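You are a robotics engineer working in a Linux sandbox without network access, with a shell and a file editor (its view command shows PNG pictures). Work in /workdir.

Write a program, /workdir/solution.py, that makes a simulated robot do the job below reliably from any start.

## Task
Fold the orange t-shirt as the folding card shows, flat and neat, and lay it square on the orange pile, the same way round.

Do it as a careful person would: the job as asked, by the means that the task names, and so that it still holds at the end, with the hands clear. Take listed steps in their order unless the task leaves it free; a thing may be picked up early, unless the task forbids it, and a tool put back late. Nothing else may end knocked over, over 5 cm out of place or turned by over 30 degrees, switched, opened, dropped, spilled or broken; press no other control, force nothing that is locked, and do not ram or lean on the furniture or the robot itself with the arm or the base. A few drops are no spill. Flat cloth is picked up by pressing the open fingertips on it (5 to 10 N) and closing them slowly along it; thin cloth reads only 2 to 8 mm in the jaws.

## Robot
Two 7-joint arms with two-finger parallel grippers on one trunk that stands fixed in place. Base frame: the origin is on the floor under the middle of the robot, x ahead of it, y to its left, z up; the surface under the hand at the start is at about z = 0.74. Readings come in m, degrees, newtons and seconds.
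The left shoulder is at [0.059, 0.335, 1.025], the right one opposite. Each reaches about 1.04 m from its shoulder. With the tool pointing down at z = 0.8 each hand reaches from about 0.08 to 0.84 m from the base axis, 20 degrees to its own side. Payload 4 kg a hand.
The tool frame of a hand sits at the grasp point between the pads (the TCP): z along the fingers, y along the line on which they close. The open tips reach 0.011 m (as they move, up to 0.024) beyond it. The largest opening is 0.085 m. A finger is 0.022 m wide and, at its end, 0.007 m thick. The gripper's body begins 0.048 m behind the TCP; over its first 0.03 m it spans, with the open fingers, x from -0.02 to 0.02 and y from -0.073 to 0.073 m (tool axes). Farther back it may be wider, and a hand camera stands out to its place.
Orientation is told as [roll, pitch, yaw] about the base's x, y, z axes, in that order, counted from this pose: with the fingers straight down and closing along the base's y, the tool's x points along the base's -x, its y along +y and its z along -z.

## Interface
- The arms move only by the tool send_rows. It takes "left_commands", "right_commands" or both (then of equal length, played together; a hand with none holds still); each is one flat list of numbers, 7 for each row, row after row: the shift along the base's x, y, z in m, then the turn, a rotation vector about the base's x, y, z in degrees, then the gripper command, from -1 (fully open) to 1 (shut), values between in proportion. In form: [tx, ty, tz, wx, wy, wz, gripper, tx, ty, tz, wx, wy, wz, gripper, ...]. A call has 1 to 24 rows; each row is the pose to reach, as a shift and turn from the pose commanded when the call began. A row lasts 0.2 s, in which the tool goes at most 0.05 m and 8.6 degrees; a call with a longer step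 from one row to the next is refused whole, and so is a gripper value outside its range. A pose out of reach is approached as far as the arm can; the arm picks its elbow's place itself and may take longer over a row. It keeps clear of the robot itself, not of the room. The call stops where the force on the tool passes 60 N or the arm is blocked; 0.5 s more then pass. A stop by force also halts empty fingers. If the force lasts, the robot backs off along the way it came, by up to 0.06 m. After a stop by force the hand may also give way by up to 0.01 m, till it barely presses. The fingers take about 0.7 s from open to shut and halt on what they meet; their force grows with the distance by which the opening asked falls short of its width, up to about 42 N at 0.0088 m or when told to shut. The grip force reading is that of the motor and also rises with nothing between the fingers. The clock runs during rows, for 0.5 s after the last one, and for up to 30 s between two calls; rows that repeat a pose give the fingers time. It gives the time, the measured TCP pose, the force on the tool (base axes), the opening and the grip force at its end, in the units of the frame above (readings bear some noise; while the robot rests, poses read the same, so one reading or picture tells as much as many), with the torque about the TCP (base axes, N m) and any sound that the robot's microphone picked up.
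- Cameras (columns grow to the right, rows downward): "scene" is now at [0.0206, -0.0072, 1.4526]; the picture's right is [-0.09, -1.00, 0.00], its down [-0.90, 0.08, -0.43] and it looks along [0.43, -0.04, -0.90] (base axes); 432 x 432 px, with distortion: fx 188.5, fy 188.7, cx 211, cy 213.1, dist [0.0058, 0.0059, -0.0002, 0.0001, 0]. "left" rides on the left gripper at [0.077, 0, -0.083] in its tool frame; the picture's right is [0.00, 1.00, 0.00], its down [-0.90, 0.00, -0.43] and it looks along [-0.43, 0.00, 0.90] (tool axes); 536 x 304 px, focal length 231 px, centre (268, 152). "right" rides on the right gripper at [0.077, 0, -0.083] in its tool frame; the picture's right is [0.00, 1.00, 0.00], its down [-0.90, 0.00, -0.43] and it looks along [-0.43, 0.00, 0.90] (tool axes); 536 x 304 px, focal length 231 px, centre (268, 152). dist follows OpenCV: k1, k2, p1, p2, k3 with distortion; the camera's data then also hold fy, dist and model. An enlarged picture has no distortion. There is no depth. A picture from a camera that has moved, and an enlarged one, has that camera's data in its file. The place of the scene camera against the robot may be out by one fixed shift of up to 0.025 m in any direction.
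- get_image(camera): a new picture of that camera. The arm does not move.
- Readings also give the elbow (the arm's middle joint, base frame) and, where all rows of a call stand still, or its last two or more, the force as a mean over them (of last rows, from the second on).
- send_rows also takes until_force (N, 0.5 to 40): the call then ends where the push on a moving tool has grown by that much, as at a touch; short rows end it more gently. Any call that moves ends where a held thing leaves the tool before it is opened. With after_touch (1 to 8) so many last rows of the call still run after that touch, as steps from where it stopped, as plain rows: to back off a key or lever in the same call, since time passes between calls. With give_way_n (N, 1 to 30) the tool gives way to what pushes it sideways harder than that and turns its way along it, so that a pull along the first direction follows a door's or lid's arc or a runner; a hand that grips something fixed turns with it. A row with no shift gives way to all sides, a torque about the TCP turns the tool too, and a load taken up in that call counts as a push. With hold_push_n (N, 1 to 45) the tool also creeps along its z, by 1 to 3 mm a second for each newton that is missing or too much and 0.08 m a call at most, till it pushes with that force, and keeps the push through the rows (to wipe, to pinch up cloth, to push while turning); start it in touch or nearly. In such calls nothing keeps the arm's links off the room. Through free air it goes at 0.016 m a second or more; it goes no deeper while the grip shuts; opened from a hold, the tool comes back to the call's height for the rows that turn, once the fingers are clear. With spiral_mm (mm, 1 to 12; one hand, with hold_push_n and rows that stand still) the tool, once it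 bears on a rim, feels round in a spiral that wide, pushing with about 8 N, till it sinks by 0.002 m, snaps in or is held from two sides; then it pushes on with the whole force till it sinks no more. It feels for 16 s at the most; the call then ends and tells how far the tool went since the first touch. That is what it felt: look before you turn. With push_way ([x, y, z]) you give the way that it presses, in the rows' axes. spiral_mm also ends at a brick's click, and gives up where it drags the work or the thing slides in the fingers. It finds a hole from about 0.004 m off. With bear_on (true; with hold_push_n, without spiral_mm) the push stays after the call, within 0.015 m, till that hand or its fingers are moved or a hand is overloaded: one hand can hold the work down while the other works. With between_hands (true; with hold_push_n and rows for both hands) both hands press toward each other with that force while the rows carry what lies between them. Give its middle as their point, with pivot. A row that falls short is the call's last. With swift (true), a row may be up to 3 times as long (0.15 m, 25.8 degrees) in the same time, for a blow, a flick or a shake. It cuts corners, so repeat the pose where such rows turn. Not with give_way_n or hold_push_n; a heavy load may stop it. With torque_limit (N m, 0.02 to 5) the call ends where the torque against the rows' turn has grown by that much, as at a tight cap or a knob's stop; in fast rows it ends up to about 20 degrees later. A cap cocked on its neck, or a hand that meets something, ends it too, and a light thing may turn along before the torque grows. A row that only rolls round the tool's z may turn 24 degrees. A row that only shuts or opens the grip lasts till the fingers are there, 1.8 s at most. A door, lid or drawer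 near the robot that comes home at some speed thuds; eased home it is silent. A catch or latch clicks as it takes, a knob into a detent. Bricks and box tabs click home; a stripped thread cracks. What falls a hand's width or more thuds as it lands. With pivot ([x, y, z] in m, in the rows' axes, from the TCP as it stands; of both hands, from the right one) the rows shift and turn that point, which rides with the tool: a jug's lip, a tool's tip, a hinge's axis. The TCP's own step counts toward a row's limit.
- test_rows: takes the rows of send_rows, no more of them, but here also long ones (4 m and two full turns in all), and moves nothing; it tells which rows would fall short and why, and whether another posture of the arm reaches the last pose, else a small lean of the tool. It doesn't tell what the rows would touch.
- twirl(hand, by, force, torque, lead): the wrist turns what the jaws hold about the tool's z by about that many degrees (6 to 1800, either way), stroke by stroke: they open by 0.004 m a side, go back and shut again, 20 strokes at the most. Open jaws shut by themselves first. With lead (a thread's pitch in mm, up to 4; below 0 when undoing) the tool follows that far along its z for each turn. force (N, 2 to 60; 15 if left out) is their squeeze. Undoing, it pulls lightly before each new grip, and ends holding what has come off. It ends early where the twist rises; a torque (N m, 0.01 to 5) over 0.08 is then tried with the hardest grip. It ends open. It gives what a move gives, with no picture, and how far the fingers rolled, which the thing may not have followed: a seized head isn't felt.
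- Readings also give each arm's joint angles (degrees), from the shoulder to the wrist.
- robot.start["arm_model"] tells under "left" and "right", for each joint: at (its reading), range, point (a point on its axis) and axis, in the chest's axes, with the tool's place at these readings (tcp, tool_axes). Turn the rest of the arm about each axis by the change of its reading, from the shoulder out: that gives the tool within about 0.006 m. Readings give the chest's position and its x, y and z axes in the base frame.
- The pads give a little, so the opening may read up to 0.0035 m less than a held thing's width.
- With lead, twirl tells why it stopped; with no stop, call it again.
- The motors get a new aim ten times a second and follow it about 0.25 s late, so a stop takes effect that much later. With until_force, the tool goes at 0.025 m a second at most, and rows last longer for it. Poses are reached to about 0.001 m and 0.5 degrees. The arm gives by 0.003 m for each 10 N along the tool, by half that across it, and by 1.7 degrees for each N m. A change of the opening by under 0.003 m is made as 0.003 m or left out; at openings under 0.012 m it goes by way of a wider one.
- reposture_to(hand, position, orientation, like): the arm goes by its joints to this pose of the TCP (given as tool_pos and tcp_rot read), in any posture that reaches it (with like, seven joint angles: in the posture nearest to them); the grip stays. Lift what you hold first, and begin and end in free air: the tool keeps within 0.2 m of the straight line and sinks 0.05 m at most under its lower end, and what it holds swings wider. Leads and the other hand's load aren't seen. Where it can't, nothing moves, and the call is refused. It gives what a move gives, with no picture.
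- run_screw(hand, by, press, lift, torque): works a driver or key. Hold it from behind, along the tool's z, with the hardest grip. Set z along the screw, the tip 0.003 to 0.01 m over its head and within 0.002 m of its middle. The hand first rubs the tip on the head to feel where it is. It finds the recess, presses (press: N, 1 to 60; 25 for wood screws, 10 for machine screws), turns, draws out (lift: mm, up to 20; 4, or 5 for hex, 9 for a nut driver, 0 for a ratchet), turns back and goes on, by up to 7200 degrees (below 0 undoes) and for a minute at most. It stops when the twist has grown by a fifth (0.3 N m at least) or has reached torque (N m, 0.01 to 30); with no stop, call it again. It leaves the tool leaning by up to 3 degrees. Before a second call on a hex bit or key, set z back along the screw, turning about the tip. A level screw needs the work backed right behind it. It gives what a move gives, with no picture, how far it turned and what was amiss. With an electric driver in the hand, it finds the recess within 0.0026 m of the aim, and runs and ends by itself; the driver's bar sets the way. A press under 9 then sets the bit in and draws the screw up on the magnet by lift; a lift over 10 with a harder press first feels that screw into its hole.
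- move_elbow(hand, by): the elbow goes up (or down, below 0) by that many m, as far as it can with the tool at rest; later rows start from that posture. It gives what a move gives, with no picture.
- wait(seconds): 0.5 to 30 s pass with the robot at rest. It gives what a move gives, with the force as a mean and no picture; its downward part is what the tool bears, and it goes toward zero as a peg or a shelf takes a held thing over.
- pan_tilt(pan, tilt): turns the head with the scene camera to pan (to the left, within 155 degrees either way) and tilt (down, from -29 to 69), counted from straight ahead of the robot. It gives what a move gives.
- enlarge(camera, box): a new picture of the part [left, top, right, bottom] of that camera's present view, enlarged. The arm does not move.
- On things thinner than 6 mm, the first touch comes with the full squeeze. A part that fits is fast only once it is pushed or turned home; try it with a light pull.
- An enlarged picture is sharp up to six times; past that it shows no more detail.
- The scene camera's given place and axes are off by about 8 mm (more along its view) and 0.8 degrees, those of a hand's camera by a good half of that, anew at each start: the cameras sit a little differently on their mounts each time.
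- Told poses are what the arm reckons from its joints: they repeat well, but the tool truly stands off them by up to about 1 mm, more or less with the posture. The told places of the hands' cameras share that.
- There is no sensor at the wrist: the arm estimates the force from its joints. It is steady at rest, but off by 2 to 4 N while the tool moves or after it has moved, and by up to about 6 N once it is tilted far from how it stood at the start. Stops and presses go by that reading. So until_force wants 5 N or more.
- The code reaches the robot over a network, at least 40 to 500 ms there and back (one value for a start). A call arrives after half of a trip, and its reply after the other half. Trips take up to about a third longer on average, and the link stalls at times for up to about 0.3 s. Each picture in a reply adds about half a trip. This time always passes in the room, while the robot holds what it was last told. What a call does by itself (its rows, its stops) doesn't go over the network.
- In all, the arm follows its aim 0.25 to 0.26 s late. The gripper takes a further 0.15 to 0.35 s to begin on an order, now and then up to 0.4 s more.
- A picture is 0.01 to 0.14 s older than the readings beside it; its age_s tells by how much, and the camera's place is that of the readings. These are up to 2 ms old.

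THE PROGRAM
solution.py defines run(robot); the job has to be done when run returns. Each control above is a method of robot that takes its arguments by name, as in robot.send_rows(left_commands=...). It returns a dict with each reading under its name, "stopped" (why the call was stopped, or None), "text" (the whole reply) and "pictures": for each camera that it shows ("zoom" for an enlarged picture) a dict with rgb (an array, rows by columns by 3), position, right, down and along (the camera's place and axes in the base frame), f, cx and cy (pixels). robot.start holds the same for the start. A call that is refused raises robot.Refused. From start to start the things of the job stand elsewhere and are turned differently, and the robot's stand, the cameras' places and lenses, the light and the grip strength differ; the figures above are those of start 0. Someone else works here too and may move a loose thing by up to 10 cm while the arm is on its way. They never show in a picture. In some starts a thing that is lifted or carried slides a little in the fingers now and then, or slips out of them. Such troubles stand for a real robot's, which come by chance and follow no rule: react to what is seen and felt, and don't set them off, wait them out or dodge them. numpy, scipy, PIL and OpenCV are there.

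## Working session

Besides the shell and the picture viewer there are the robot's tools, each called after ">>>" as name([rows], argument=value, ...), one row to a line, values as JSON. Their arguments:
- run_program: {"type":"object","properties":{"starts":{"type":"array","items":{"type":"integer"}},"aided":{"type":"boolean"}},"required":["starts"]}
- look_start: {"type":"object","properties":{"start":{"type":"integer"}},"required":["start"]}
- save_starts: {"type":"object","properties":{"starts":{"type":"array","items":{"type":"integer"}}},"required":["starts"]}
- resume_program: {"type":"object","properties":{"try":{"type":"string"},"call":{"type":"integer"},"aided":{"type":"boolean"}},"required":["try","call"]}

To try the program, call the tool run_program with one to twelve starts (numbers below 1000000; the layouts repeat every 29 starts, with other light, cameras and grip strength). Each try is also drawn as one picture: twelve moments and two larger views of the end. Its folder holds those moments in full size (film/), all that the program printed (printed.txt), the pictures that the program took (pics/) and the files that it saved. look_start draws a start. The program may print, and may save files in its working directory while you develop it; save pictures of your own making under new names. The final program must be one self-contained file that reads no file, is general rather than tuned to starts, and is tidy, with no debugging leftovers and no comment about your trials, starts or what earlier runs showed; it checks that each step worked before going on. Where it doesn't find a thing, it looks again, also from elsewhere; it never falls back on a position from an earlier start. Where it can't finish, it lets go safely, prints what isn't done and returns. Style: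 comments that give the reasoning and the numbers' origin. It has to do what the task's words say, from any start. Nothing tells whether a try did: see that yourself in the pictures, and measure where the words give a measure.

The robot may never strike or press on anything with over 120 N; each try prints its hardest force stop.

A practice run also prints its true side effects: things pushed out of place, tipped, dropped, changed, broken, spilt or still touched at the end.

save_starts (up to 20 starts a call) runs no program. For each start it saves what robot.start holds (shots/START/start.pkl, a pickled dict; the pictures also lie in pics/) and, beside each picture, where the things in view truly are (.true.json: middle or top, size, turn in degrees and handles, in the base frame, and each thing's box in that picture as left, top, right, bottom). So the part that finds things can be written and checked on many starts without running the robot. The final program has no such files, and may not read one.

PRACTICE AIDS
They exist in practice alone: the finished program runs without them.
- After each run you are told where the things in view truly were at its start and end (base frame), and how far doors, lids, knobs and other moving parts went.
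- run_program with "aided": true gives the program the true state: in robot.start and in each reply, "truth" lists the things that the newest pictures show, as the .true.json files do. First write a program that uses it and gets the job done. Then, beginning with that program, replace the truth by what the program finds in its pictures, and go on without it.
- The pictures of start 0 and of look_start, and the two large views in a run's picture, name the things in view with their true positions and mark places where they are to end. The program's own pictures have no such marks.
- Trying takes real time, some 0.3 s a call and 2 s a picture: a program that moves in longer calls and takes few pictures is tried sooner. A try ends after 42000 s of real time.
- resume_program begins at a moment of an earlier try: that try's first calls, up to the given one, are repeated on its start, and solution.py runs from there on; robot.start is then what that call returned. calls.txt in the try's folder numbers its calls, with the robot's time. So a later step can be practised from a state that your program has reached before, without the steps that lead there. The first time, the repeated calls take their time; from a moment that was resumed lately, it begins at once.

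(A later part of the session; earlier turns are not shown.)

View /workdir/v/m0.png

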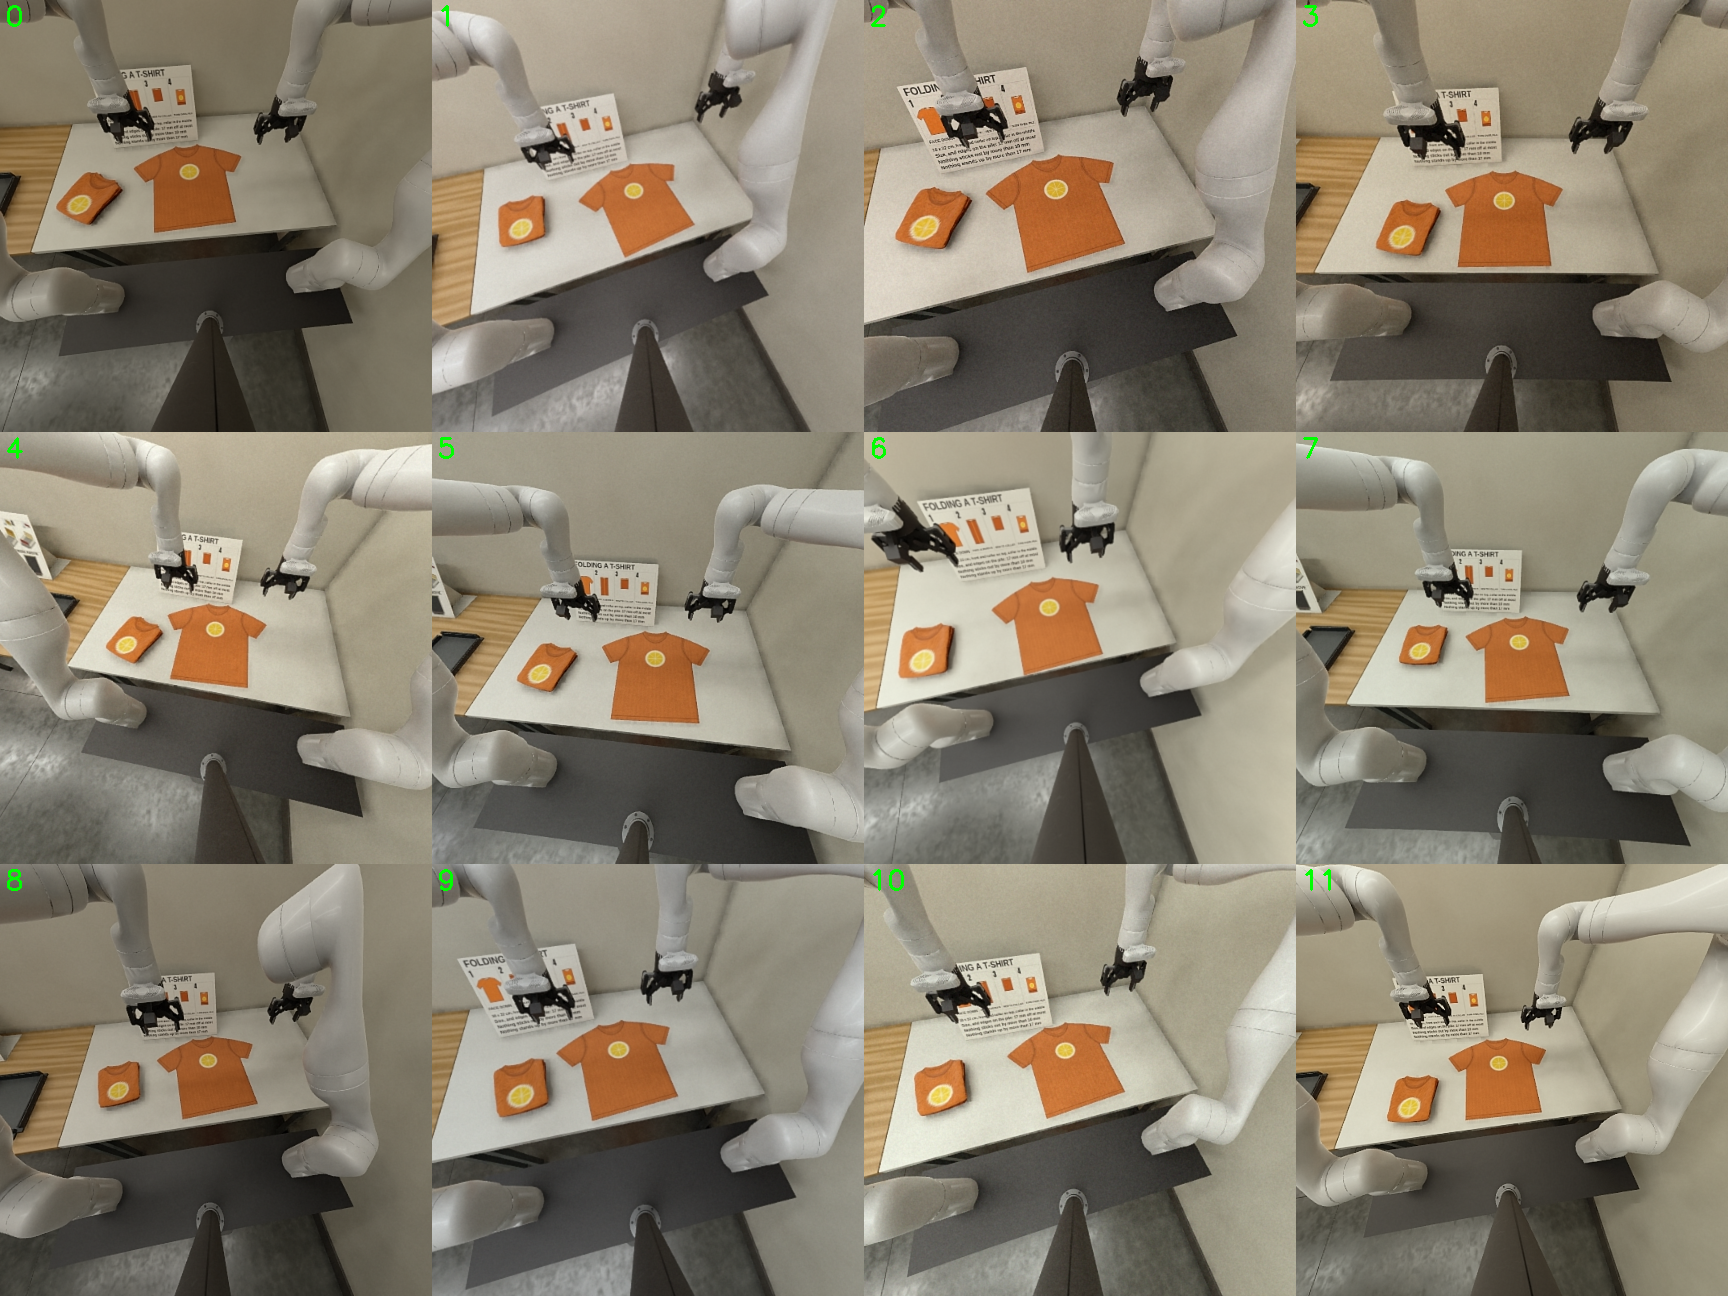

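View /workdir/v/m1.png

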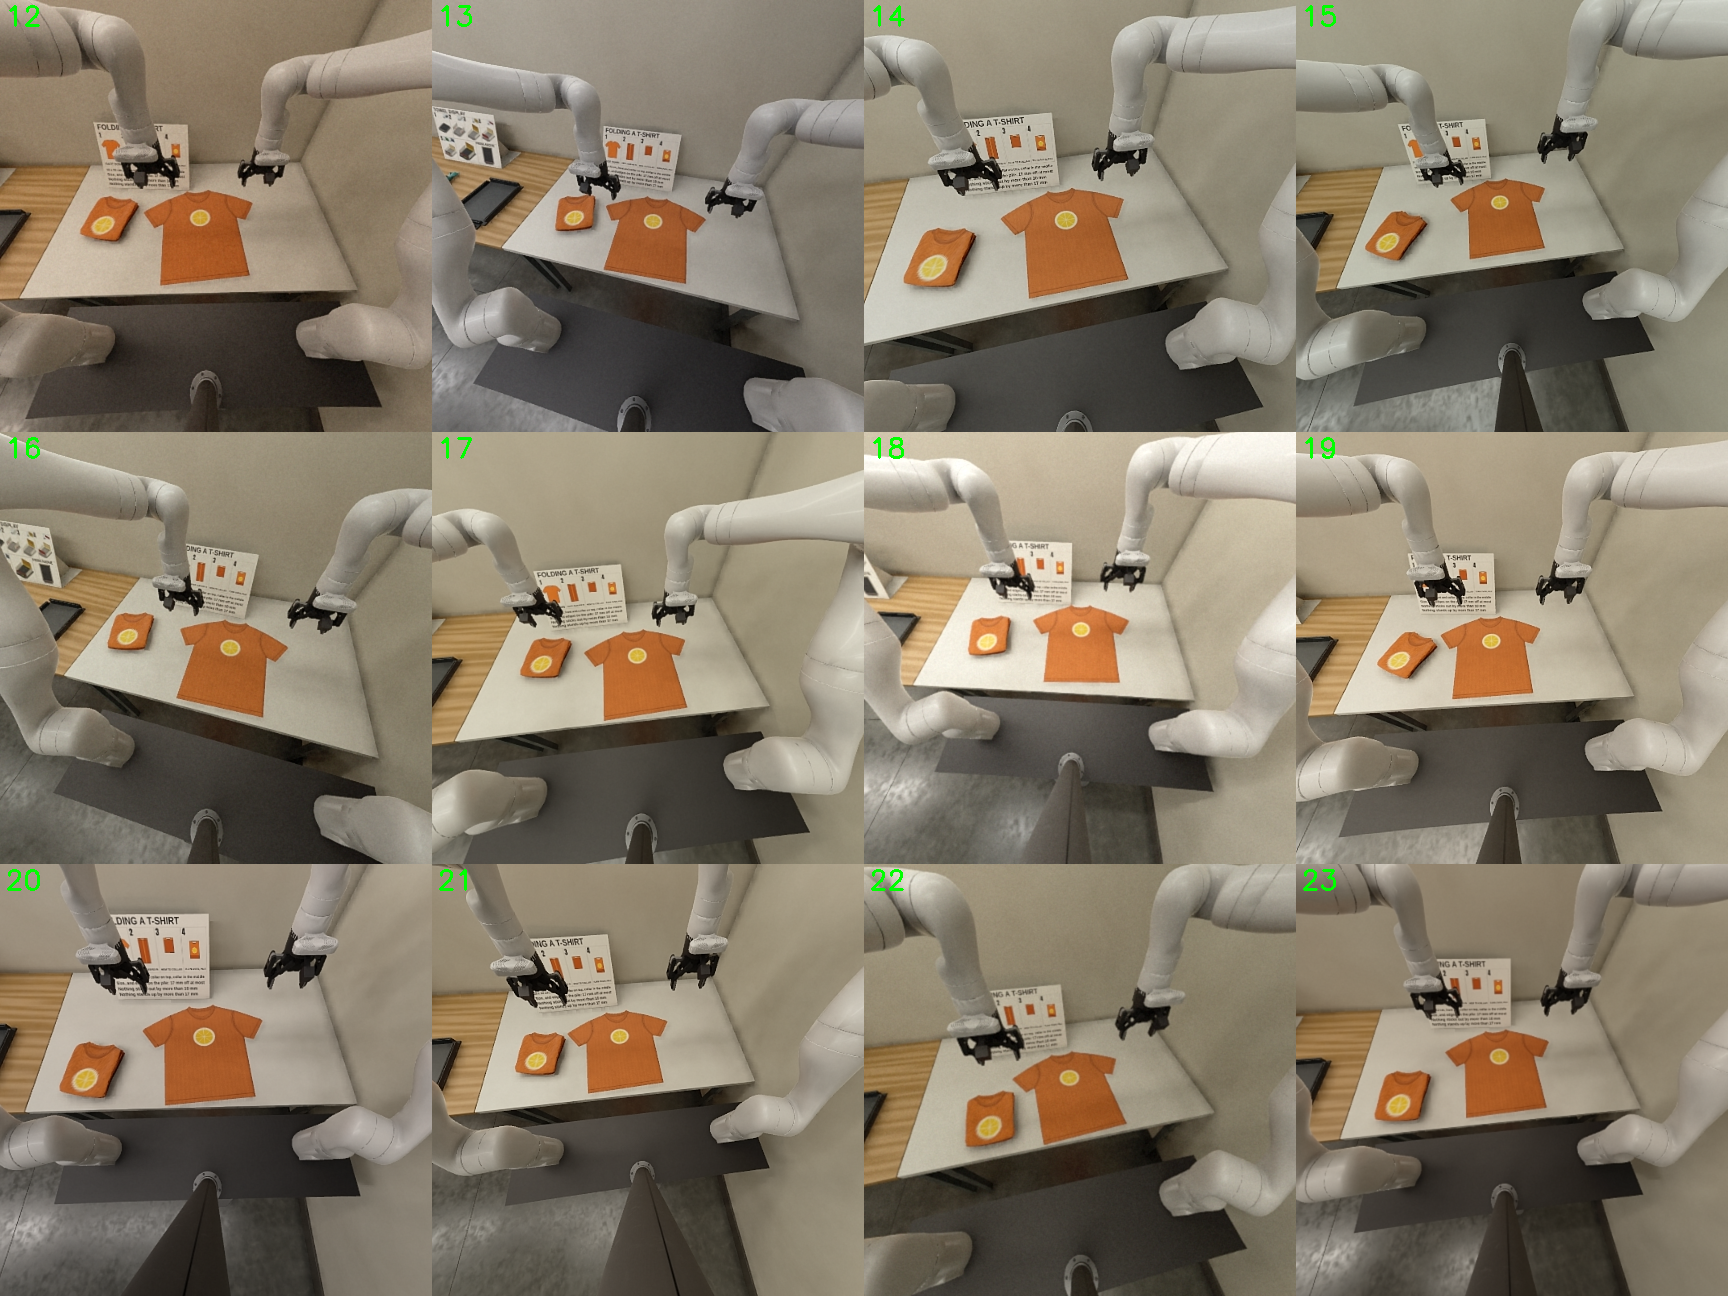

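```bash
cd /workdir; cat > solution.py <<'E'
import numpy as np
def run(robot):
    n=8
    L=[];R=[]
    for i in range(1,n+1):
        L+= [-0.1*i/n,0.33*i/n,0.05*i/n,0,0,0,-1]
        R+= [-0.1*i/n,-0.2*i/n,0.05*i/n,0,0,0,-1]
    r=robot.send_rows(left_commands=L,right_commands=R)
    print(r['text']); print(r.keys(), r['pictures'].keys())
    r=robot.enlarge(camera='scene',box=[85,55,205,155])
    print(r['text']); print({k:(v if k!='rgb' else v.shape) for k,v in r['pictures']['zoom'].items()})
    r=robot.enlarge(camera='scene',box=[50,160,130,235])
    print({k:(v if k!='rgb' else v.shape) for k,v in r['pictures']['zoom'].items()})
    r=robot.enlarge(camera='scene',box=[125,130,250,245])
    print({k:(v if k!='rgb' else v.shape) for k,v in r['pictures']['zoom'].items()})
    print(r.get('truth'))
    print([m for m in dir(robot) if not m.startswith('_')])
E
```

```text
(no output)
```

>>> run_program(starts=[0], aided=true)

```text
start 0: the program ran to its end; ended at 4 s after 4 calls; force stops 0; side effects: none; picture: runs/003_start0/film.png
truly, at the start (base frame, m): orange t-shirt middle [0.521, 0.037, 0.742], its own corners (two of the hem, then the upper outer ends) [[0.282, 0.193, 0.742], [0.298, -0.14, 0.742], [0.648, -0.209, 0.743], [0.623, 0.294, 0.742]], the middle of its top edge [0.724, 0.047, 0.742], 100% lying open; folded orange t-shirt middle [0.463, 0.46, 0.771], turned -121.0 degrees; folded orange t-shirt middle [0.471, 0.463, 0.75], turned -123.0 degrees; folding card middle [0.845, 0.199, 0.873], turned -87.0 degrees
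truly, at the end (base frame, m): orange t-shirt middle [0.521, 0.037, 0.742], its own corners (two of the hem, then the upper outer ends) [[0.282, 0.193, 0.742], [0.298, -0.14, 0.742], [0.648, -0.209, 0.743], [0.623, 0.294, 0.742]], the middle of its top edge [0.724, 0.047, 0.742], 100% lying open; folded orange t-shirt middle [0.463, 0.46, 0.771], turned -121.0 degrees; folded orange t-shirt middle [0.471, 0.463, 0.75], turned -123.0 degrees
m leant on something, up to 72 N
chest position: [0.0, 0.0001, 1.0249]
chest axes: [[1.0, 0.0, 0.0], [0.0, 1.0, 0.0], [0.0, 0.0, 1.0]]
head pan, tilt: [-5.4, 64.3]
hardest press of base, trunk or arm so far: 71 N
stops so far: 1
stopped in row 8 (right hand): the arm was blocked (upper arm on something outside); the commanded pose is now the measured one
dict_keys(['stopped', 'text', 'clock', 'left_tool_pos', 'left_tcp_rot', 'left_force', 'left_moment', 'left_opening', 'left_grip_force', 'left_joint angles', 'left_elbow', 'right_tool_pos', 'right_tcp_rot', 'right_force', 'right_moment', 'right_opening', 'right_grip_force', 'right_joint angles', 'right_elbow', "left joints allow a turn about the tool's z of", "right joints allow a turn about the tool's z of", 'the right upper arm leant on something, up to 72 N', 'chest position', 'chest axes', 'head pan, tilt', 'hardest press of base, trunk or arm so far', 'stops so far', 'stopped in row 8 (right hand)', 'truth', 'pictures']) dict_keys([])
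3.62 times; it has an f, cx and cy of its own
{'position': array([ 0.0206, -0.0072,  1.4526]), 'right': array([-0.0935, -0.9956,  0.    ]), 'down': array([-0.8973,  0.0843, -0.4333]), 'along': array([ 0.4314, -0.0405, -0.9012]), 'f': 682.0, 'cx': 453.4, 'cy': 603.9, 'age_s': 0.052, 'rgb': (432, 432, 3)}
{'position': array([ 0.0206, -0.0072,  1.4526]), 'right': array([-0.0935, -0.9956,  0.    ]), 'down': array([-0.8973,  0.0843, -0.4333]), 'along': array([ 0.4314, -0.0405, -0.9012]), 'f': 1031.6, 'cx': 874.5, 'cy': 300.9, 'age_s': 0.033, 'rgb': (432, 432, 3)}
{'position': array([ 0.0206, -0.0072,  1.4526]), 'right': array([-0.0935, -0.9956,  0.    ]), 'down': array([-0.8973,  0.0843, -0.4333]), 'along': array([ 0.4314, -0.0405, -0.9012]), 'f': 652.6, 'cx': 297.1, 'cy': 304.1, 'age_s': 0.047, 'rgb': (432, 432, 3)}
[{'name': 'orange t-shirt', 'centre': [0.521, 0.037, 0.742], 'corners': [[0.282, 0.193, 0.742], [0.298, -0.14, 0.742], [0.648, -0.209, 0.743], [0.623, 0.294, 0.742]], 'top_z': 0.749, 'own_corners': [[0.282, 0.193, 0.742], [0.298, -0.14, 0.742], [0.648, -0.209, 0.743], [0.623, 0.294, 0.742]], 'lies_open': 1.0, 'neck': [0.724, 0.047, 0.742]}, {'name': 'folded orange t-shirt', 'centre': [0.463, 0.46, 0.771], 'size': [0.189, 0.229, 0.021], 'yaw': -121.0, 'tilt': 0, 'foot_top_z': [0.761, 0.782]}, {'name': 'folded orange t-shirt', 'centre': [0.471, 0.463, 0.75], 'size': [0.189, 0.229, 0.021], 'yaw': -123.0, 'tilt': 0, 'foot_top_z': [0.738, 0.762]}]
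['Refused', 'start']
```

```bash
cd /workdir; ls -R runs/003_start0; cat runs/003_start0/printed.txt | head -40; cat runs/003_start0/calls.txt | cut -c1-300; python3 - <<'E'
import cv2,numpy as np,glob
fs=sorted(glob.glob('runs/003_start0/pics/*zoom*.png'))
print(fs)
cv2.imwrite('v/a.png',np.hstack([cv2.resize(cv2.imread(f),(650,650),interpolation=cv2.INTER_CUBIC) for f in fs]))
E
```

```text
runs/003_start0:
calls.txt
film
film.png
pics
printed.txt
solution.py

runs/003_start0/film:
00_0s.png
01_0s.png
02_0s.png
03_0s.png
04_0s.png
05_0s.png
06_4s.png
07_4s.png
08_4s.png
09_4s.png
10_4s.png
11_4s.png

runs/003_start0/pics:
000_left.json
000_left.png
000_right.json
000_right.png
000_scene.json
000_scene.png
002_zoom.json
002_zoom.png
003_zoom.json
003_zoom.png
004_zoom.json
004_zoom.png
clock: 3.4
left_tool_pos: [0.4117, 0.5122, 1.0592]
left_tcp_rot: [-0.5, -0.2, 0.0]
left_force: [-0.4, 0.7, -1.6]
left_moment: [-0.11, -0.19, 0.03]
left_opening: 0.0851
left_grip_force: 0.0
left_joint angles: [-77.2, 32.2, -81.2, 88.5, 31.4, 86.3, 175.4]
left_elbow: [0.0982, 0.546, 1.3842]
right_tool_pos: [0.3809, -0.4512, 1.0498]
right_tcp_rot: [-1.5, -0.6, 0.7]
right_force: [-0.6, -0.8, -0.7]
right_moment: [-0.13, 0.1, -0.01]
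right_opening: 0.0851
right_grip_force: 0.1
right_joint angles: [-81.6, 21.3, -82.9, 99.5, 23.2, 78.1, 175.2]
right_elbow: [0.0709, -0.4769, 1.419]
left joints allow a turn about the tool's z of: [30.0, -360.0]
right joints allow a turn about the tool's z of: [360.0, -40.0]
the right upper arm leant on something, up to 72 N
chest position: [0.0, 0.0001, 1.0249]
chest axes: [[1.0, 0.0, 0.0], [0.0, 1.0, 0.0], [0.0, 0.0, 1.0]]
head pan, tilt: [-5.4, 64.3]
hardest press of base, trunk or arm so far: 71 N
stops so far: 1
stopped in row 8 (right hand): the arm was blocked (upper arm on something outside); the commanded pose is now the measured one
dict_keys(['stopped', 'text', 'clock', 'left_tool_pos', 'left_tcp_rot', 'left_force', 'left_moment', 'left_opening', 'left_grip_force', 'left_joint angles', 'left_elbow', 'right_tool_pos', 'right_tcp_rot', 'right_force', 'right_moment', 'right_opening', 'right_grip_force', 'right_joint angles', 'right_elbow', "left joints allow a turn about the tool's z of", "right joints allow a turn about the tool's z of", 'the right upper arm leant on something, up to 72 N', 'chest position', 'chest axes', 'head pan, tilt', 'hardest press of base, trunk or arm so far', 'stops so far', 'stopped in row 8 (right hand)', 'truth', 'pictures']) dict_keys([])
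3.62 times; it has an f, cx and cy of its own
{'position': array([ 0.0206, -0.0072,  1.4526]), 'right': array([-0.0935, -0.9956,  0.    ]), 'down': array([-0.8973,  0.0843, -0.4333]), 'along': array([ 0.4314, -0.0405, -0.9012]), 'f': 682.0, 'cx': 453.4, 'cy': 603.9, 'age_s': 0.052, 'rgb': (432, 432, 3)}
{'position': array([ 0.0206, -0.0072,  1.4526]), 'right': array([-0.0935, -0.9956,  0.    ]), 'down': array([-0.8973,  0.0843, -0.4333]), 'along': array([ 0.4314, -0.0405, -0.9012]), 'f': 1031.6, 'cx': 874.5, 'cy': 300.9, 'age_s': 0.033, 'rgb': (432, 432, 3)}
{'position': array([ 0.0206, -0.0072,  1.4526]), 'right': array([-0.0935, -0.9956,  0.    ]), 'down': array([-0.8973,  0.0843, -0.4333]), 'along': array([ 0.4314, -0.0405, -0.9012]), 'f': 652.6, 'cx': 297.1, 'cy': 304.1, 'age_s': 0.047, 'rgb': (432, 432, 3)}
[{'name': 'orange t-shirt', 'centre': [0.521, 0.037, 0.742], 'corners': [[0.282, 0.193, 0.742], [0.298, -0.14, 0.742], [0.648, -0.209, 0.743], [0.623, 0.294, 0.742]], 'top_z': 0.749, 'own_corners': [[0.282, 0.193, 0.742], [0.298, -0.14, 0.742], [0.648, -0.209, 0.743], [0.623, 0.294, 0.742]], 'lies_open': 1.0, 'neck': [0.724, 0.047, 0.742]}, {'name': 'folded orange t-shirt', 'centre': [0.463, 0.46, 0.771], 'size': [0.189, 0.229, 0.021], 'yaw': -121.0, 'tilt': 0, 'foot_top_z': [0.761, 0.782]}, {'name': 'folded orange t-shirt', 'centre': [0.471, 0.463, 0.75], 'size': [0.189, 0.229, 0.021], 'yaw': -123.0, 'tilt': 0, 'foot_top_z': [0.738, 0.762]}]
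['Refused', 'start']
1 3.4 s send_rows
2 3.5 s enlarge
3 3.7 s enlarge
4 3.9 s enlarge
['runs/003_start0/pics/002_zoom.png', 'runs/003_start0/pics/003_zoom.png', 'runs/003_start0/pics/004_zoom.png']
```

View /workdir/v/a.png

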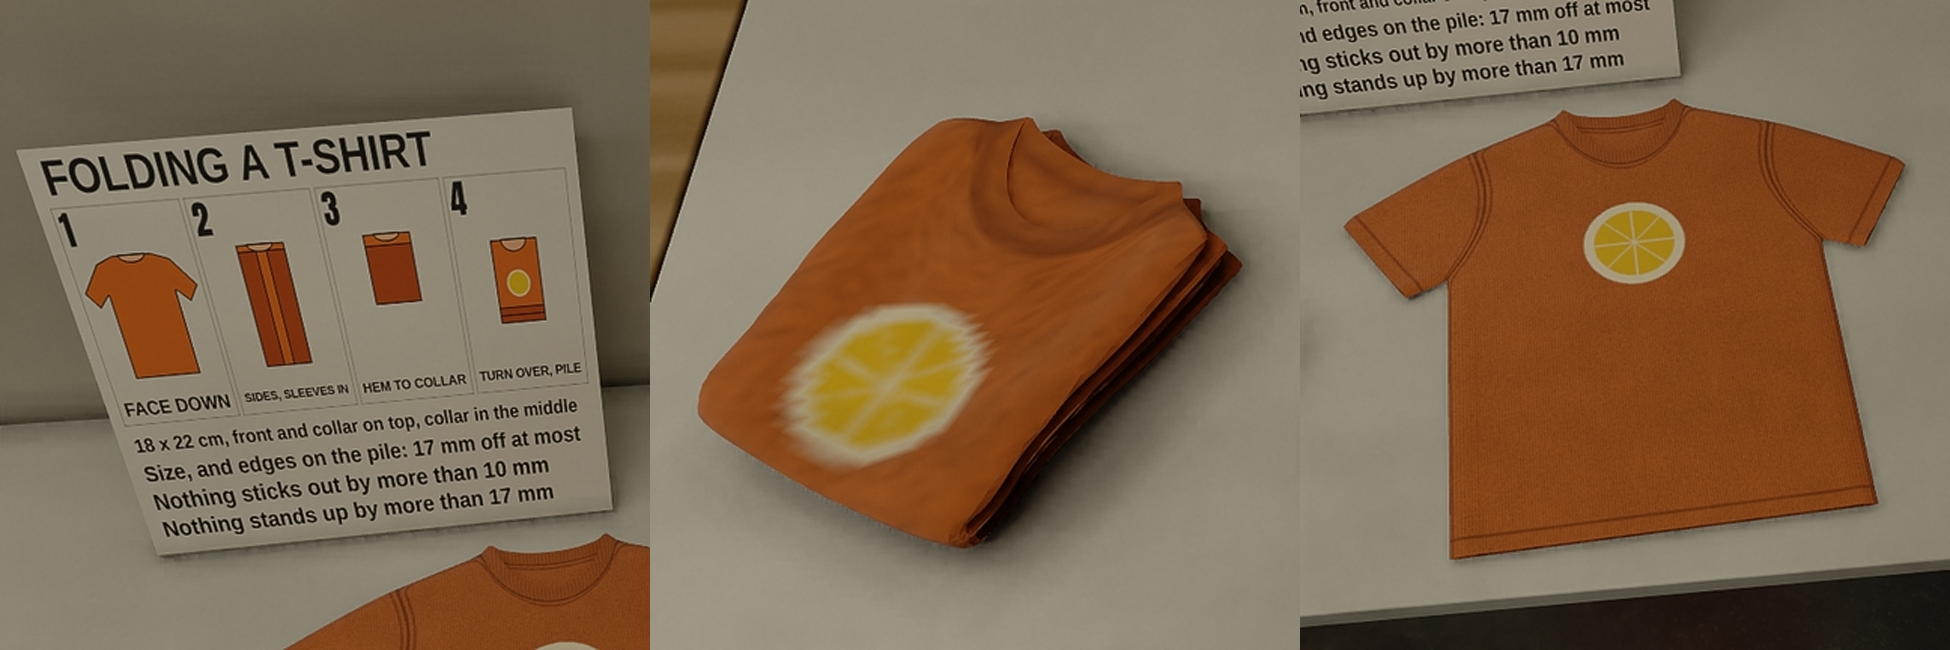

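View /workdir/runs/003_start0/film.png

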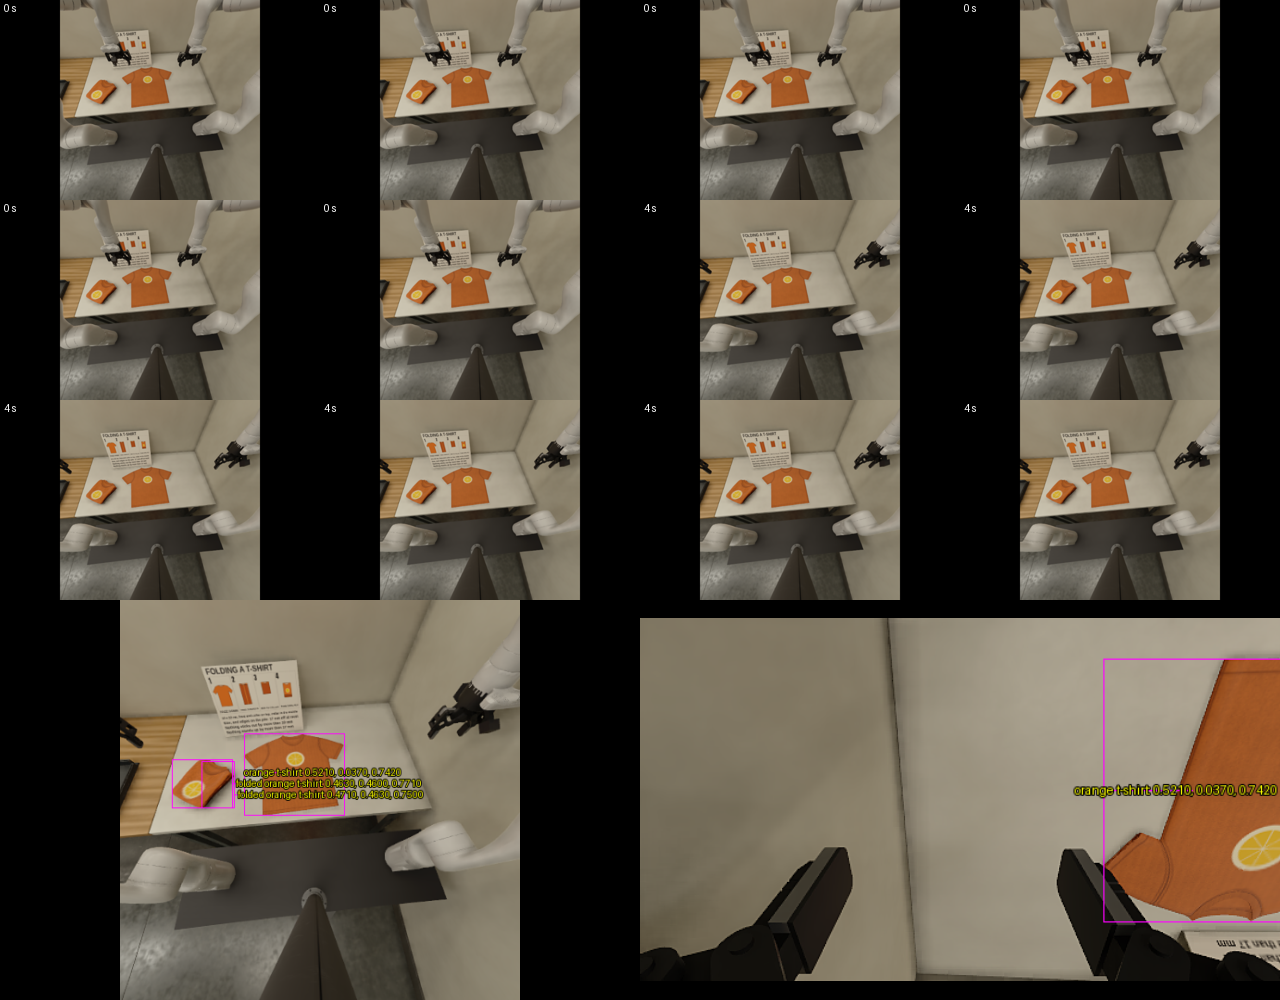

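```bash
cd /workdir; cat > tools.py <<'E'
import numpy as np, cv2, pickle, json
def project(p,P):
    P=np.asarray(P,float)-np.asarray(p['position'])
    z=P@np.asarray(p['along']); x=P@np.asarray(p['right'])/z; y=P@np.asarray(p['down'])/z
    if 'dist' in p:
        k1,k2,p1,p2,k3=p['dist']; r2=x*x+y*y; s=1+k1*r2+k2*r2**2+k3*r2**3
        x,y=x*s+2*p1*x*y+p2*(r2+2*x*x), y*s+p1*(r2+2*y*y)+2*p2*x*y
    u=p['f']*x+p['cx']; v=p.get('fy',p['f'])*y+p['cy']
    u=np.where(z>0,u,-1e4)
    return u,v
def ortho(p,z=0.74,xr=(0.1,1.0),yr=(-0.8,0.8),res=0.003):
    xs=np.arange(xr[1],xr[0],-res); ys=np.arange(yr[1],yr[0],-res)
    X,Y=np.meshgrid(xs,ys,indexing='ij')
    u,v=project(p,np.stack([X,Y,np.full_like(X,z)],-1))
    return cv2.remap(p['rgb'],u.astype('f4'),v.astype('f4'),cv2.INTER_LINEAR)
def grid(im,xr,yr,res,step=0.1):
    im=im.copy()
    for x in np.arange(np.ceil(xr[0]/step)*step,xr[1],step):
        r=int((xr[1]-x)/res); cv2.line(im,(0,r),(im.shape[1],r),(0,255,255),1); cv2.putText(im,f'{x:.1f}',(0,r-2),0,0.35,(0,0,255),1)
    for y in np.arange(np.ceil(yr[0]/step)*step,yr[1],step):
        c=int((yr[1]-y)/res); cv2.line(im,(c,0),(c,im.shape[0]),(0,255,255),1); cv2.putText(im,f'{y:.1f}',(c+1,10),0,0.35,(0,0,255),1)
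    return im
def load(path):
    p=json.load(open(path.replace('.png','.json')))
    p['rgb']=cv2.imread(path)[...,::-1].copy()
    return p
def tile(ims,n):
    h=max(i.shape[0] for i in ims); w=max(i.shape[1] for i in ims)
    ims=[np.pad(i,((0,h-i.shape[0]),(0,w-i.shape[1]),(0,0))) for i in ims]
    while len(ims)%n: ims.append(np.zeros_like(ims[0]))
    return np.vstack([np.hstack(ims[i:i+n]) for i in range(0,len(ims),n)])
def save(name,im): cv2.imwrite(name,np.ascontiguousarray(im[...,::-1]))
E
python3 - <<'E'
from tools import *
ims=[]
for s in [0,1,2,3,6,8,10,13,22]:
    d=pickle.load(open(f'shots/{s}/start.pkl','rb'))
    im=grid(ortho(d['pictures']['scene']),(0.1,1.0),(-0.8,0.8),0.003)
    cv2.putText(im,str(s),(25,45),0,0.9,(0,255,0),2)
    ims.append(im)
save('v/a.png',tile(ims,3))
for s in range(29):
    d=pickle.load(open(f'shots/{s}/start.pkl','rb'))
    t=json.load(open(f'shots/{s}/pics/000_scene.true.json'))['things']
    sh=t[0]; c=np.array(sh['centre']); n=np.array(sh['neck'])
    pile=[x for x in t if x['name'].startswith('folded')][0]
    card=[x for x in t if x['name'].startswith('folding')]
    print(s,c[:2],round(np.degrees(np.arctan2(*(n-c)[1::-1]))),'pile',pile['centre'][:2],pile['yaw']+90,'card',card[0]['centre'][:2] if card else None,'L',d['left_tool_pos'],'R',d['right_tool_pos'],'Re',d['right_elbow'][1:],round(d['pictures']['scene']['f']), d['chest position'][2])
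E
```

```text
0 [0.521 0.037] 3 pile [0.463, 0.46] -31.0 card [0.845, 0.199] L [0.5085, 0.1922, 1.0093] R [0.4771, -0.2607, 0.9953] Re [-0.4221, 1.401] 188 1.0249
1 [ 0.46  -0.145] 7 pile [0.509, 0.36] 0.0 card [0.793, 0.041] L [0.5307, 0.1168, 0.9956] R [0.5338, -0.4648, 1.0339] Re [-0.282, 1.3799] 179 1.0247
2 [ 0.463 -0.078] 3 pile [0.49, 0.355] -24.0 card [0.786, 0.147] L [0.5338, 0.1017, 1.0066] R [0.5513, -0.3577, 1.0075] Re [-0.2331, 1.3771] 223 1.0248
3 [ 0.45  -0.003] 1 pile [0.368, 0.358] -8.0 card [0.792, 0.228] L [0.4296, 0.1653, 1.0644] R [0.4791, -0.2564, 1.0406] Re [-0.474, 1.3698] 197 1.0249
4 [0.46  0.085] 3 pile [0.377, 0.449] -18.0 card [0.783, 0.234] L [0.4926, 0.2294, 1.0026] R [0.5262, -0.1347, 0.9994] Re [-0.337, 1.3751] 170 1.0248
5 [ 0.476 -0.013] 3 pile [0.432, 0.456] -10.0 card [0.811, 0.218] L [0.4812, 0.2524, 1.027] R [0.5176, -0.1651, 1.0276] Re [-0.3621, 1.384] 191 1.0248
6 [0.439 0.002] 3 pile [0.386, 0.521] -2.0 card [0.808, 0.194] L [0.4713, 0.2709, 1.0676] R [0.4386, -0.1394, 1.044] Re [-0.3381, 1.42] 175 1.0248
7 [ 0.514 -0.027] 6 pile [0.53, 0.421] 2.0 card [0.848, 0.186] L [0.4998, 0.2139, 1.0336] R [0.4799, -0.2565, 1.0418] Re [-0.4739, 1.37] 186 1.0247
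8 [ 0.523 -0.084] 3 pile [0.495, 0.34] 9.0 card None L [0.4543, 0.0706, 1.0788] R [0.531, -0.3798, 0.9946] Re [-0.187, 1.349] 172 1.0249
9 [ 0.519 -0.02 ] 5 pile [0.459, 0.366] 9.0 card [0.836, 0.286] L [0.5184, 0.1631, 1.0116] R [0.514, -0.1755, 1.0279] Re [-0.3669, 1.3879] 202 1.0247
10 [ 0.477 -0.113] 5 pile [0.469, 0.413] 9.0 card [0.783, 0.125] L [0.5151, 0.1736, 1.0259] R [0.5502, -0.3274, 0.9985] Re [-0.4981, 1.3369] 183 1.0247
11 [ 0.466 -0.029] -2 pile [0.368, 0.364] -5.0 card [0.802, 0.211] L [0.5089, 0.1908, 1.0403] R [0.5055, -0.1989, 0.9814] Re [-0.3929, 1.3808] 172 1.025
12 [0.472 0.021] 5 pile [0.521, 0.421] -10.0 card [0.789, 0.285] L [0.4387, 0.1384, 1.0466] R [0.5096, -0.1883, 0.9729] Re [-0.378, 1.3809] 186 1.0248
13 [0.548 0.078] 4 pile [0.553, 0.465] 22.0 card None L [0.4765, 0.2611, 0.9973] R [0.5145, -0.1742, 0.978] Re [-0.3709, 1.3768] 183 1.0249
14 [ 0.509 -0.082] 0 pile [0.483, 0.375] -13.0 card [0.849, 0.119] L [0.5192, 0.1599, 1.018] R [0.4908, -0.2342, 1.0239] Re [-0.433, 1.3851] 225 1.0248
15 [ 0.525 -0.03 ] 1 pile [0.448, 0.452] -25.0 card [0.844, 0.21] L [0.5179, 0.1637, 0.9768] R [0.4912, -0.2327, 1.0688] Re [-0.436, 1.385] 168 1.0247
16 [0.507 0.052] 2 pile [0.529, 0.531] 15.0 card [0.845, 0.225] L [0.4923, 0.2292, 0.9972] R [0.5118, -0.1833, 1.0019] Re [-0.3771, 1.3839] 191 1.0249
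17 [ 0.497 -0.038] 3 pile [0.576, 0.392] -6.0 card [0.854, 0.214] L [0.5681, 0.2981, 0.9832] R [0.5162, -0.1696, 0.9859] Re [-0.364, 1.3799] 176 1.025
18 [ 0.479 -0.015] 3 pile [0.461, 0.437] 11.0 card [0.78, 0.261] L [0.4895, 0.2363, 0.997] R [0.5236, -0.1434, 1.0222] Re [-0.3339, 1.384] 167 1.0249
19 [0.511 0.037] 1 pile [0.499, 0.422] -26.0 card [0.844, 0.219] L [0.5155, 0.1717, 1.0404] R [0.502, -0.2083, 1.0406] Re [-0.3929, 1.3938] 177 1.0247
20 [0.451 0.002] 4 pile [0.354, 0.429] -9.0 card [0.796, 0.186] L [0.4955, 0.2228, 1.0002] R [0.485, -0.245, 1.0186] Re [-0.45, 1.3789] 202 1.0248
21 [0.513 0.041] 3 pile [0.494, 0.409] -7.0 card [0.852, 0.254] L [0.4869, 0.2406, 1.04] R [0.5007, -0.212, 1.0552] Re [-0.3918, 1.398] 172 1.025
22 [ 0.544 -0.091] 3 pile [0.451, 0.25] 2.0 card None L [0.4419, 0.1257, 1.0756] R [0.4648, -0.2815, 1.0755] Re [-0.465, 1.3938] 192 1.0248
23 [ 0.465 -0.031] 2 pile [0.35, 0.382] -4.0 card [0.796, 0.1] L [0.5207, 0.1557, 1.0102] R [0.4855, -0.2441, 1.0218] Re [-0.4491, 1.38] 176 1.0248
24 [ 0.531 -0.052] 4 pile [0.48, 0.423] -13.0 card [0.848, 0.2] L [0.5002, 0.2127, 1.0152] R [0.5548, -0.2919, 0.9796] Re [-0.468, 1.342] 227 1.0247
25 [0.511 0.02 ] 2 pile [0.403, 0.428] 2.0 card [0.827, 0.306] L [0.4852, 0.2454, 0.9953] R [0.52, -0.1571, 1.0237] Re [-0.3492, 1.3858] 162 1.0247
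26 [ 0.472 -0.085] 4 pile [0.508, 0.43] 15.0 card [0.791, 0.133] L [0.5118, 0.1837, 0.994] R [0.4461, -0.3106, 1.0594] Re [-0.519, 1.37] 219 1.0249
27 [ 0.514 -0.027] 1 pile [0.52, 0.449] 1.0 card [0.84, 0.212] L [0.4894, 0.2343, 1.0455] R [0.5096, -0.1896, 1.0266] Re [-0.3861, 1.386] 224 1.0249
28 [0.503 0.036] 1 pile [0.446, 0.49] -23.0 card [0.833, 0.234] L [0.5247, 0.3429, 0.9843] R [0.4999, -0.2136, 1.0233] Re [-0.4129, 1.3851] 180 1.0248
```

View /workdir/v/a.png

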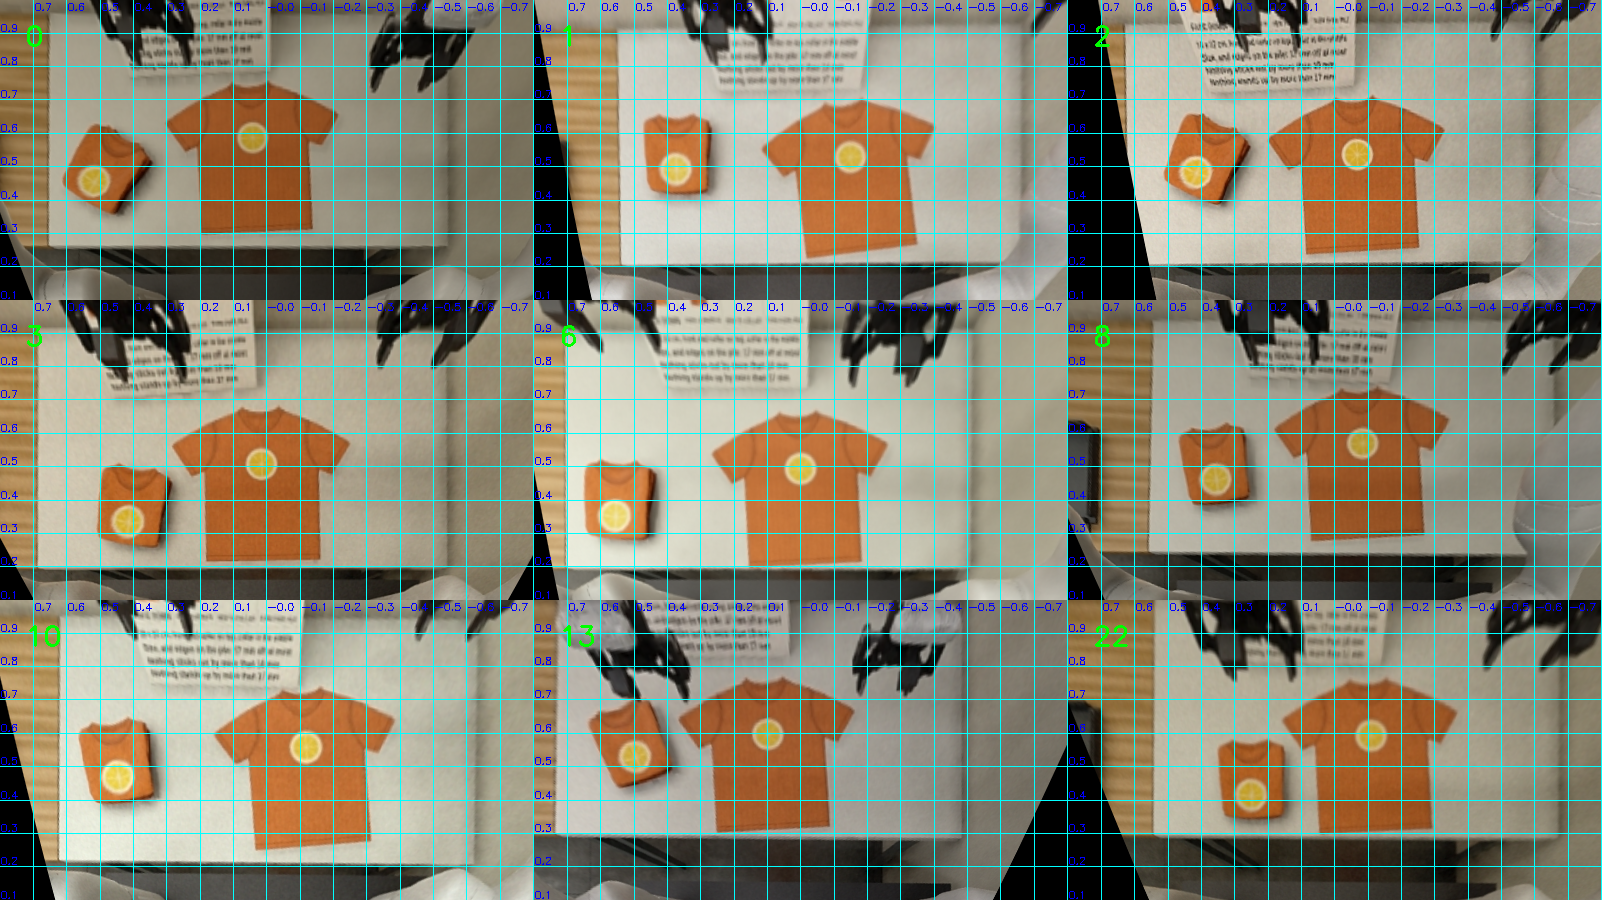

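```bash
cd /workdir; cat > lib0.py <<'E'
import numpy as np, cv2, time
from scipy.spatial.transform import Rotation as Rot, Slerp
R0=np.diag([-1.,1.,-1.])
HANDS=('left','right')
def ori(roll=0,pitch=0,yaw=0):
    return Rot.from_euler('xyz',[roll,pitch,yaw],degrees=True).as_matrix()@R0
def rpy(R): return Rot.from_matrix(R@R0).as_euler('xyz',degrees=True)
def rot(axis,deg):
    a=np.asarray(axis,float); return Rot.from_rotvec(a/np.linalg.norm(a)*np.radians(deg)).as_matrix()
def gcmd(w): return float(np.clip(1-2*w/0.085,-1,1))
class Arm:
    def __init__(s,model,chest):
        s.q0=np.array(model['at']); s.pt=np.array(model['point'])+chest; s.ax=np.array(model['axis']); s.ax/=np.linalg.norm(s.ax,axis=1)[:,None]
        s.tcp=np.array(model['tcp'])+chest; s.R=Rot.from_matrix(np.array(model['tool_axes']).T).as_matrix(); s.lim=np.array(model['range'])
    def fk(s,q):
        R=np.eye(3); t=np.zeros(3); pts=[];axs=[]
        for i in range(7):
            p=R@s.pt[i]+t; a=R@s.ax[i]; pts.append(p); axs.append(a)
            th=np.radians(q[i]-s.q0[i]); K=np.array([[0,-a[2],a[1]],[a[2],0,-a[0]],[-a[1],a[0],0]])
            Q=np.eye(3)+np.sin(th)*K+(1-np.cos(th))*K@K
            R=Q@R; t=Q@(t-p)+p
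        return R@s.tcp+t,R@s.R,np.array(pts),np.array(axs)
    def ik(s,p,R,q,pref=None,it=60):
        q=np.array(q,float)
        for k in range(it):
            P,Q,pts,axs=s.fk(q)
            e=np.r_[p-P,0.3*Rot.from_matrix(R@Q.T).as_rotvec()]
            J=np.vstack([np.cross(axs,P-pts).T,0.3*axs.T])
            Ji=J.T@np.linalg.inv(J@J.T+1e-4*np.eye(6))
            d=Ji@e
            if pref is not None and k<it-10: d+=(np.eye(7)-Ji@J)@pref(q)
            d*=min(1,0.3/np.abs(d).max())
            q=np.clip(q+np.degrees(d),s.lim[:,0],s.lim[:,1])
        return q,np.linalg.norm(e)
class Rig:
    def __init__(s,robot):
        s.robot=robot; s.r=dict(robot.start); s.grip={}
        for h in HANDS: s.grip[h]=s.r[h+'_opening'] if s.r[h+'_opening']>0.018 else 0
    def call(s,name,**kw):
        r=getattr(s.robot,name)(**kw); s.r.update(r)
        if r.get('stopped') and 'until_force' not in kw: print('STOP',name,r['stopped'])
        for k in r:
            if 'leant' in k or 'short' in k: print('NOTE',k,r[k])
        return r
    def pos(s,h): return np.array(s.r[h+'_tool_pos'])
    def R(s,h): return ori(*s.r[h+'_tcp_rot'])
    def show(s,tag=''):
        print(tag,'t=%.1f'%s.r['clock'],*[f"| {h[0]} p{s.r[h+'_tool_pos']} r{s.r[h+'_tcp_rot']} F{s.r[h+'_force']} o{s.r[h+'_opening']}" for h in HANDS])
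    def showq(s,tag=''):
        print(tag,*[f"| {h[0]} q{s.r[h+'_joint angles']} e{s.r[h+'_elbow']}" for h in HANDS])
    def play(s,paths,**kw):
        n=max(len(p) for p in paths.values()); r=None
        k=int(np.ceil(n/24)); size=int(np.ceil(n/k))
        for i in range(0,n,size):
            a={}
            for h,path in paths.items():
                p0,Q0=s.pos(h),s.R(h); rows=[]
                for j in range(i,min(n,i+size)):
                    p,R,w=path[min(j,len(path)-1)]
                    rows+=[*(p-p0),*Rot.from_matrix(R@Q0.T).as_rotvec(degrees=True),gcmd(w)]
                    s.grip[h]=w
                a[h+'_commands']=[float(x) for x in rows]
            r=s.call('send_rows',**a,**kw)
            if r['stopped']: break
        return r
    def through(s,ways,step=0.04,turn=7.5,**kw):
        """ways: hand -> list of (p,R,w), same length; None keeps."""
        cur={h:(s.pos(h),s.R(h),s.grip[h]) for h in ways}; paths={h:[] for h in ways}
        for k in range(len(next(iter(ways.values())))):
            nxt={h:tuple(c if v is None else v for c,v in zip(cur[h],ways[h][k])) for h in ways}
            n=1
            for h in ways:
                n=max(n,np.linalg.norm(np.array(nxt[h][0])-cur[h][0])/step,np.degrees(Rot.from_matrix(nxt[h][1]@cur[h][1].T).magnitude())/turn)
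            n=int(np.ceil(n))
            for h in ways:
                (p0,Q0,w0),(p1,Q1,w1)=cur[h],nxt[h]; rv=Rot.from_matrix(Q1@Q0.T).as_rotvec(); p1=np.array(p1,float)
                for i in range(1,n+1):
                    t=i/n; paths[h].append((p0+(p1-p0)*t,Rot.from_rotvec(rv*t).as_matrix()@Q0,w0+(w1-w0)*t))
                cur[h]=(p1,Q1,w1)
        return s.play(paths,**kw)
    def go(s,left=None,right=None,**kw):
        return s.through({h:[tuple(v)+(None,)*(3-len(v))] for h,v in (('left',left),('right',right)) if v is not None},**kw)
    def pic(s,cam): return s.call('get_image',camera=cam)['pictures'][cam]
    def zoom(s,cam,box): return s.call('enlarge',camera=cam,box=[int(b) for b in box])['pictures']['zoom']
    def truth(s,name='orange t-shirt'):
        for t in s.r.get('truth',[]):
            if t['name']==name: return t
def project(p,P):
    P=np.asarray(P,float)-np.asarray(p['position'])
    z=P@np.asarray(p['along']); x=P@np.asarray(p['right'])/z; y=P@np.asarray(p['down'])/z
    return p['f']*x+p['cx'],p.get('fy',p['f'])*y+p['cy']
E
cat > exp1.py <<'E'
def run(robot):
    g=Rig(robot); t0=time.time()
    sh=g.truth(); c=np.array(sh['own_corners'])
    # right hand pinches near hem corner; left watches
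    P=c[1]+[0.05,0.04,0]
    g.go(right=(P+[0,0,0.06],ori(),0.04),left=([0.40,0.10,0.86],ori(0,0,45),0.085)); g.show(); g.showq()
    Rl=rot([0,0,1],90)@rot([0,1,0],25)@R0
    g.go(left=([P[0]+0.0,P[1]+0.16,0.80],rot([0,0,1],0)@rot([1,0,0],-45)@R0,0.085)); g.show(); g.showq()
    g.pic('left')
    r=g.go(right=(P+[0,0,0.0],ori()),step=0.004,until_force=6); print(r['text'][-400:]); g.show('touch')
    g.pic('left')
    p,R=g.pos('right'),g.R('right')
    for w0,w1 in [(0.04,0.02),(0.02,0.0)]:
        r=g.play({'right':[(g.pos('right'),R,w) for w in np.linspace(w0,w1,6)]},hold_push_n=7); g.show('close'); g.pic('left'); g.pic('right')
    print(r['text'][-500:])
    for dz in [0.02,0.04,0.06]:
        g.go(right=(g.pos('right')+[0,0,dz],R),step=0.015); g.show('lift'); g.pic('left'); print(g.truth())
    g.pic('right')
    print(time.time()-t0)
E
cat lib0.py exp1.py > solution.py
```

```text
(no output)
```

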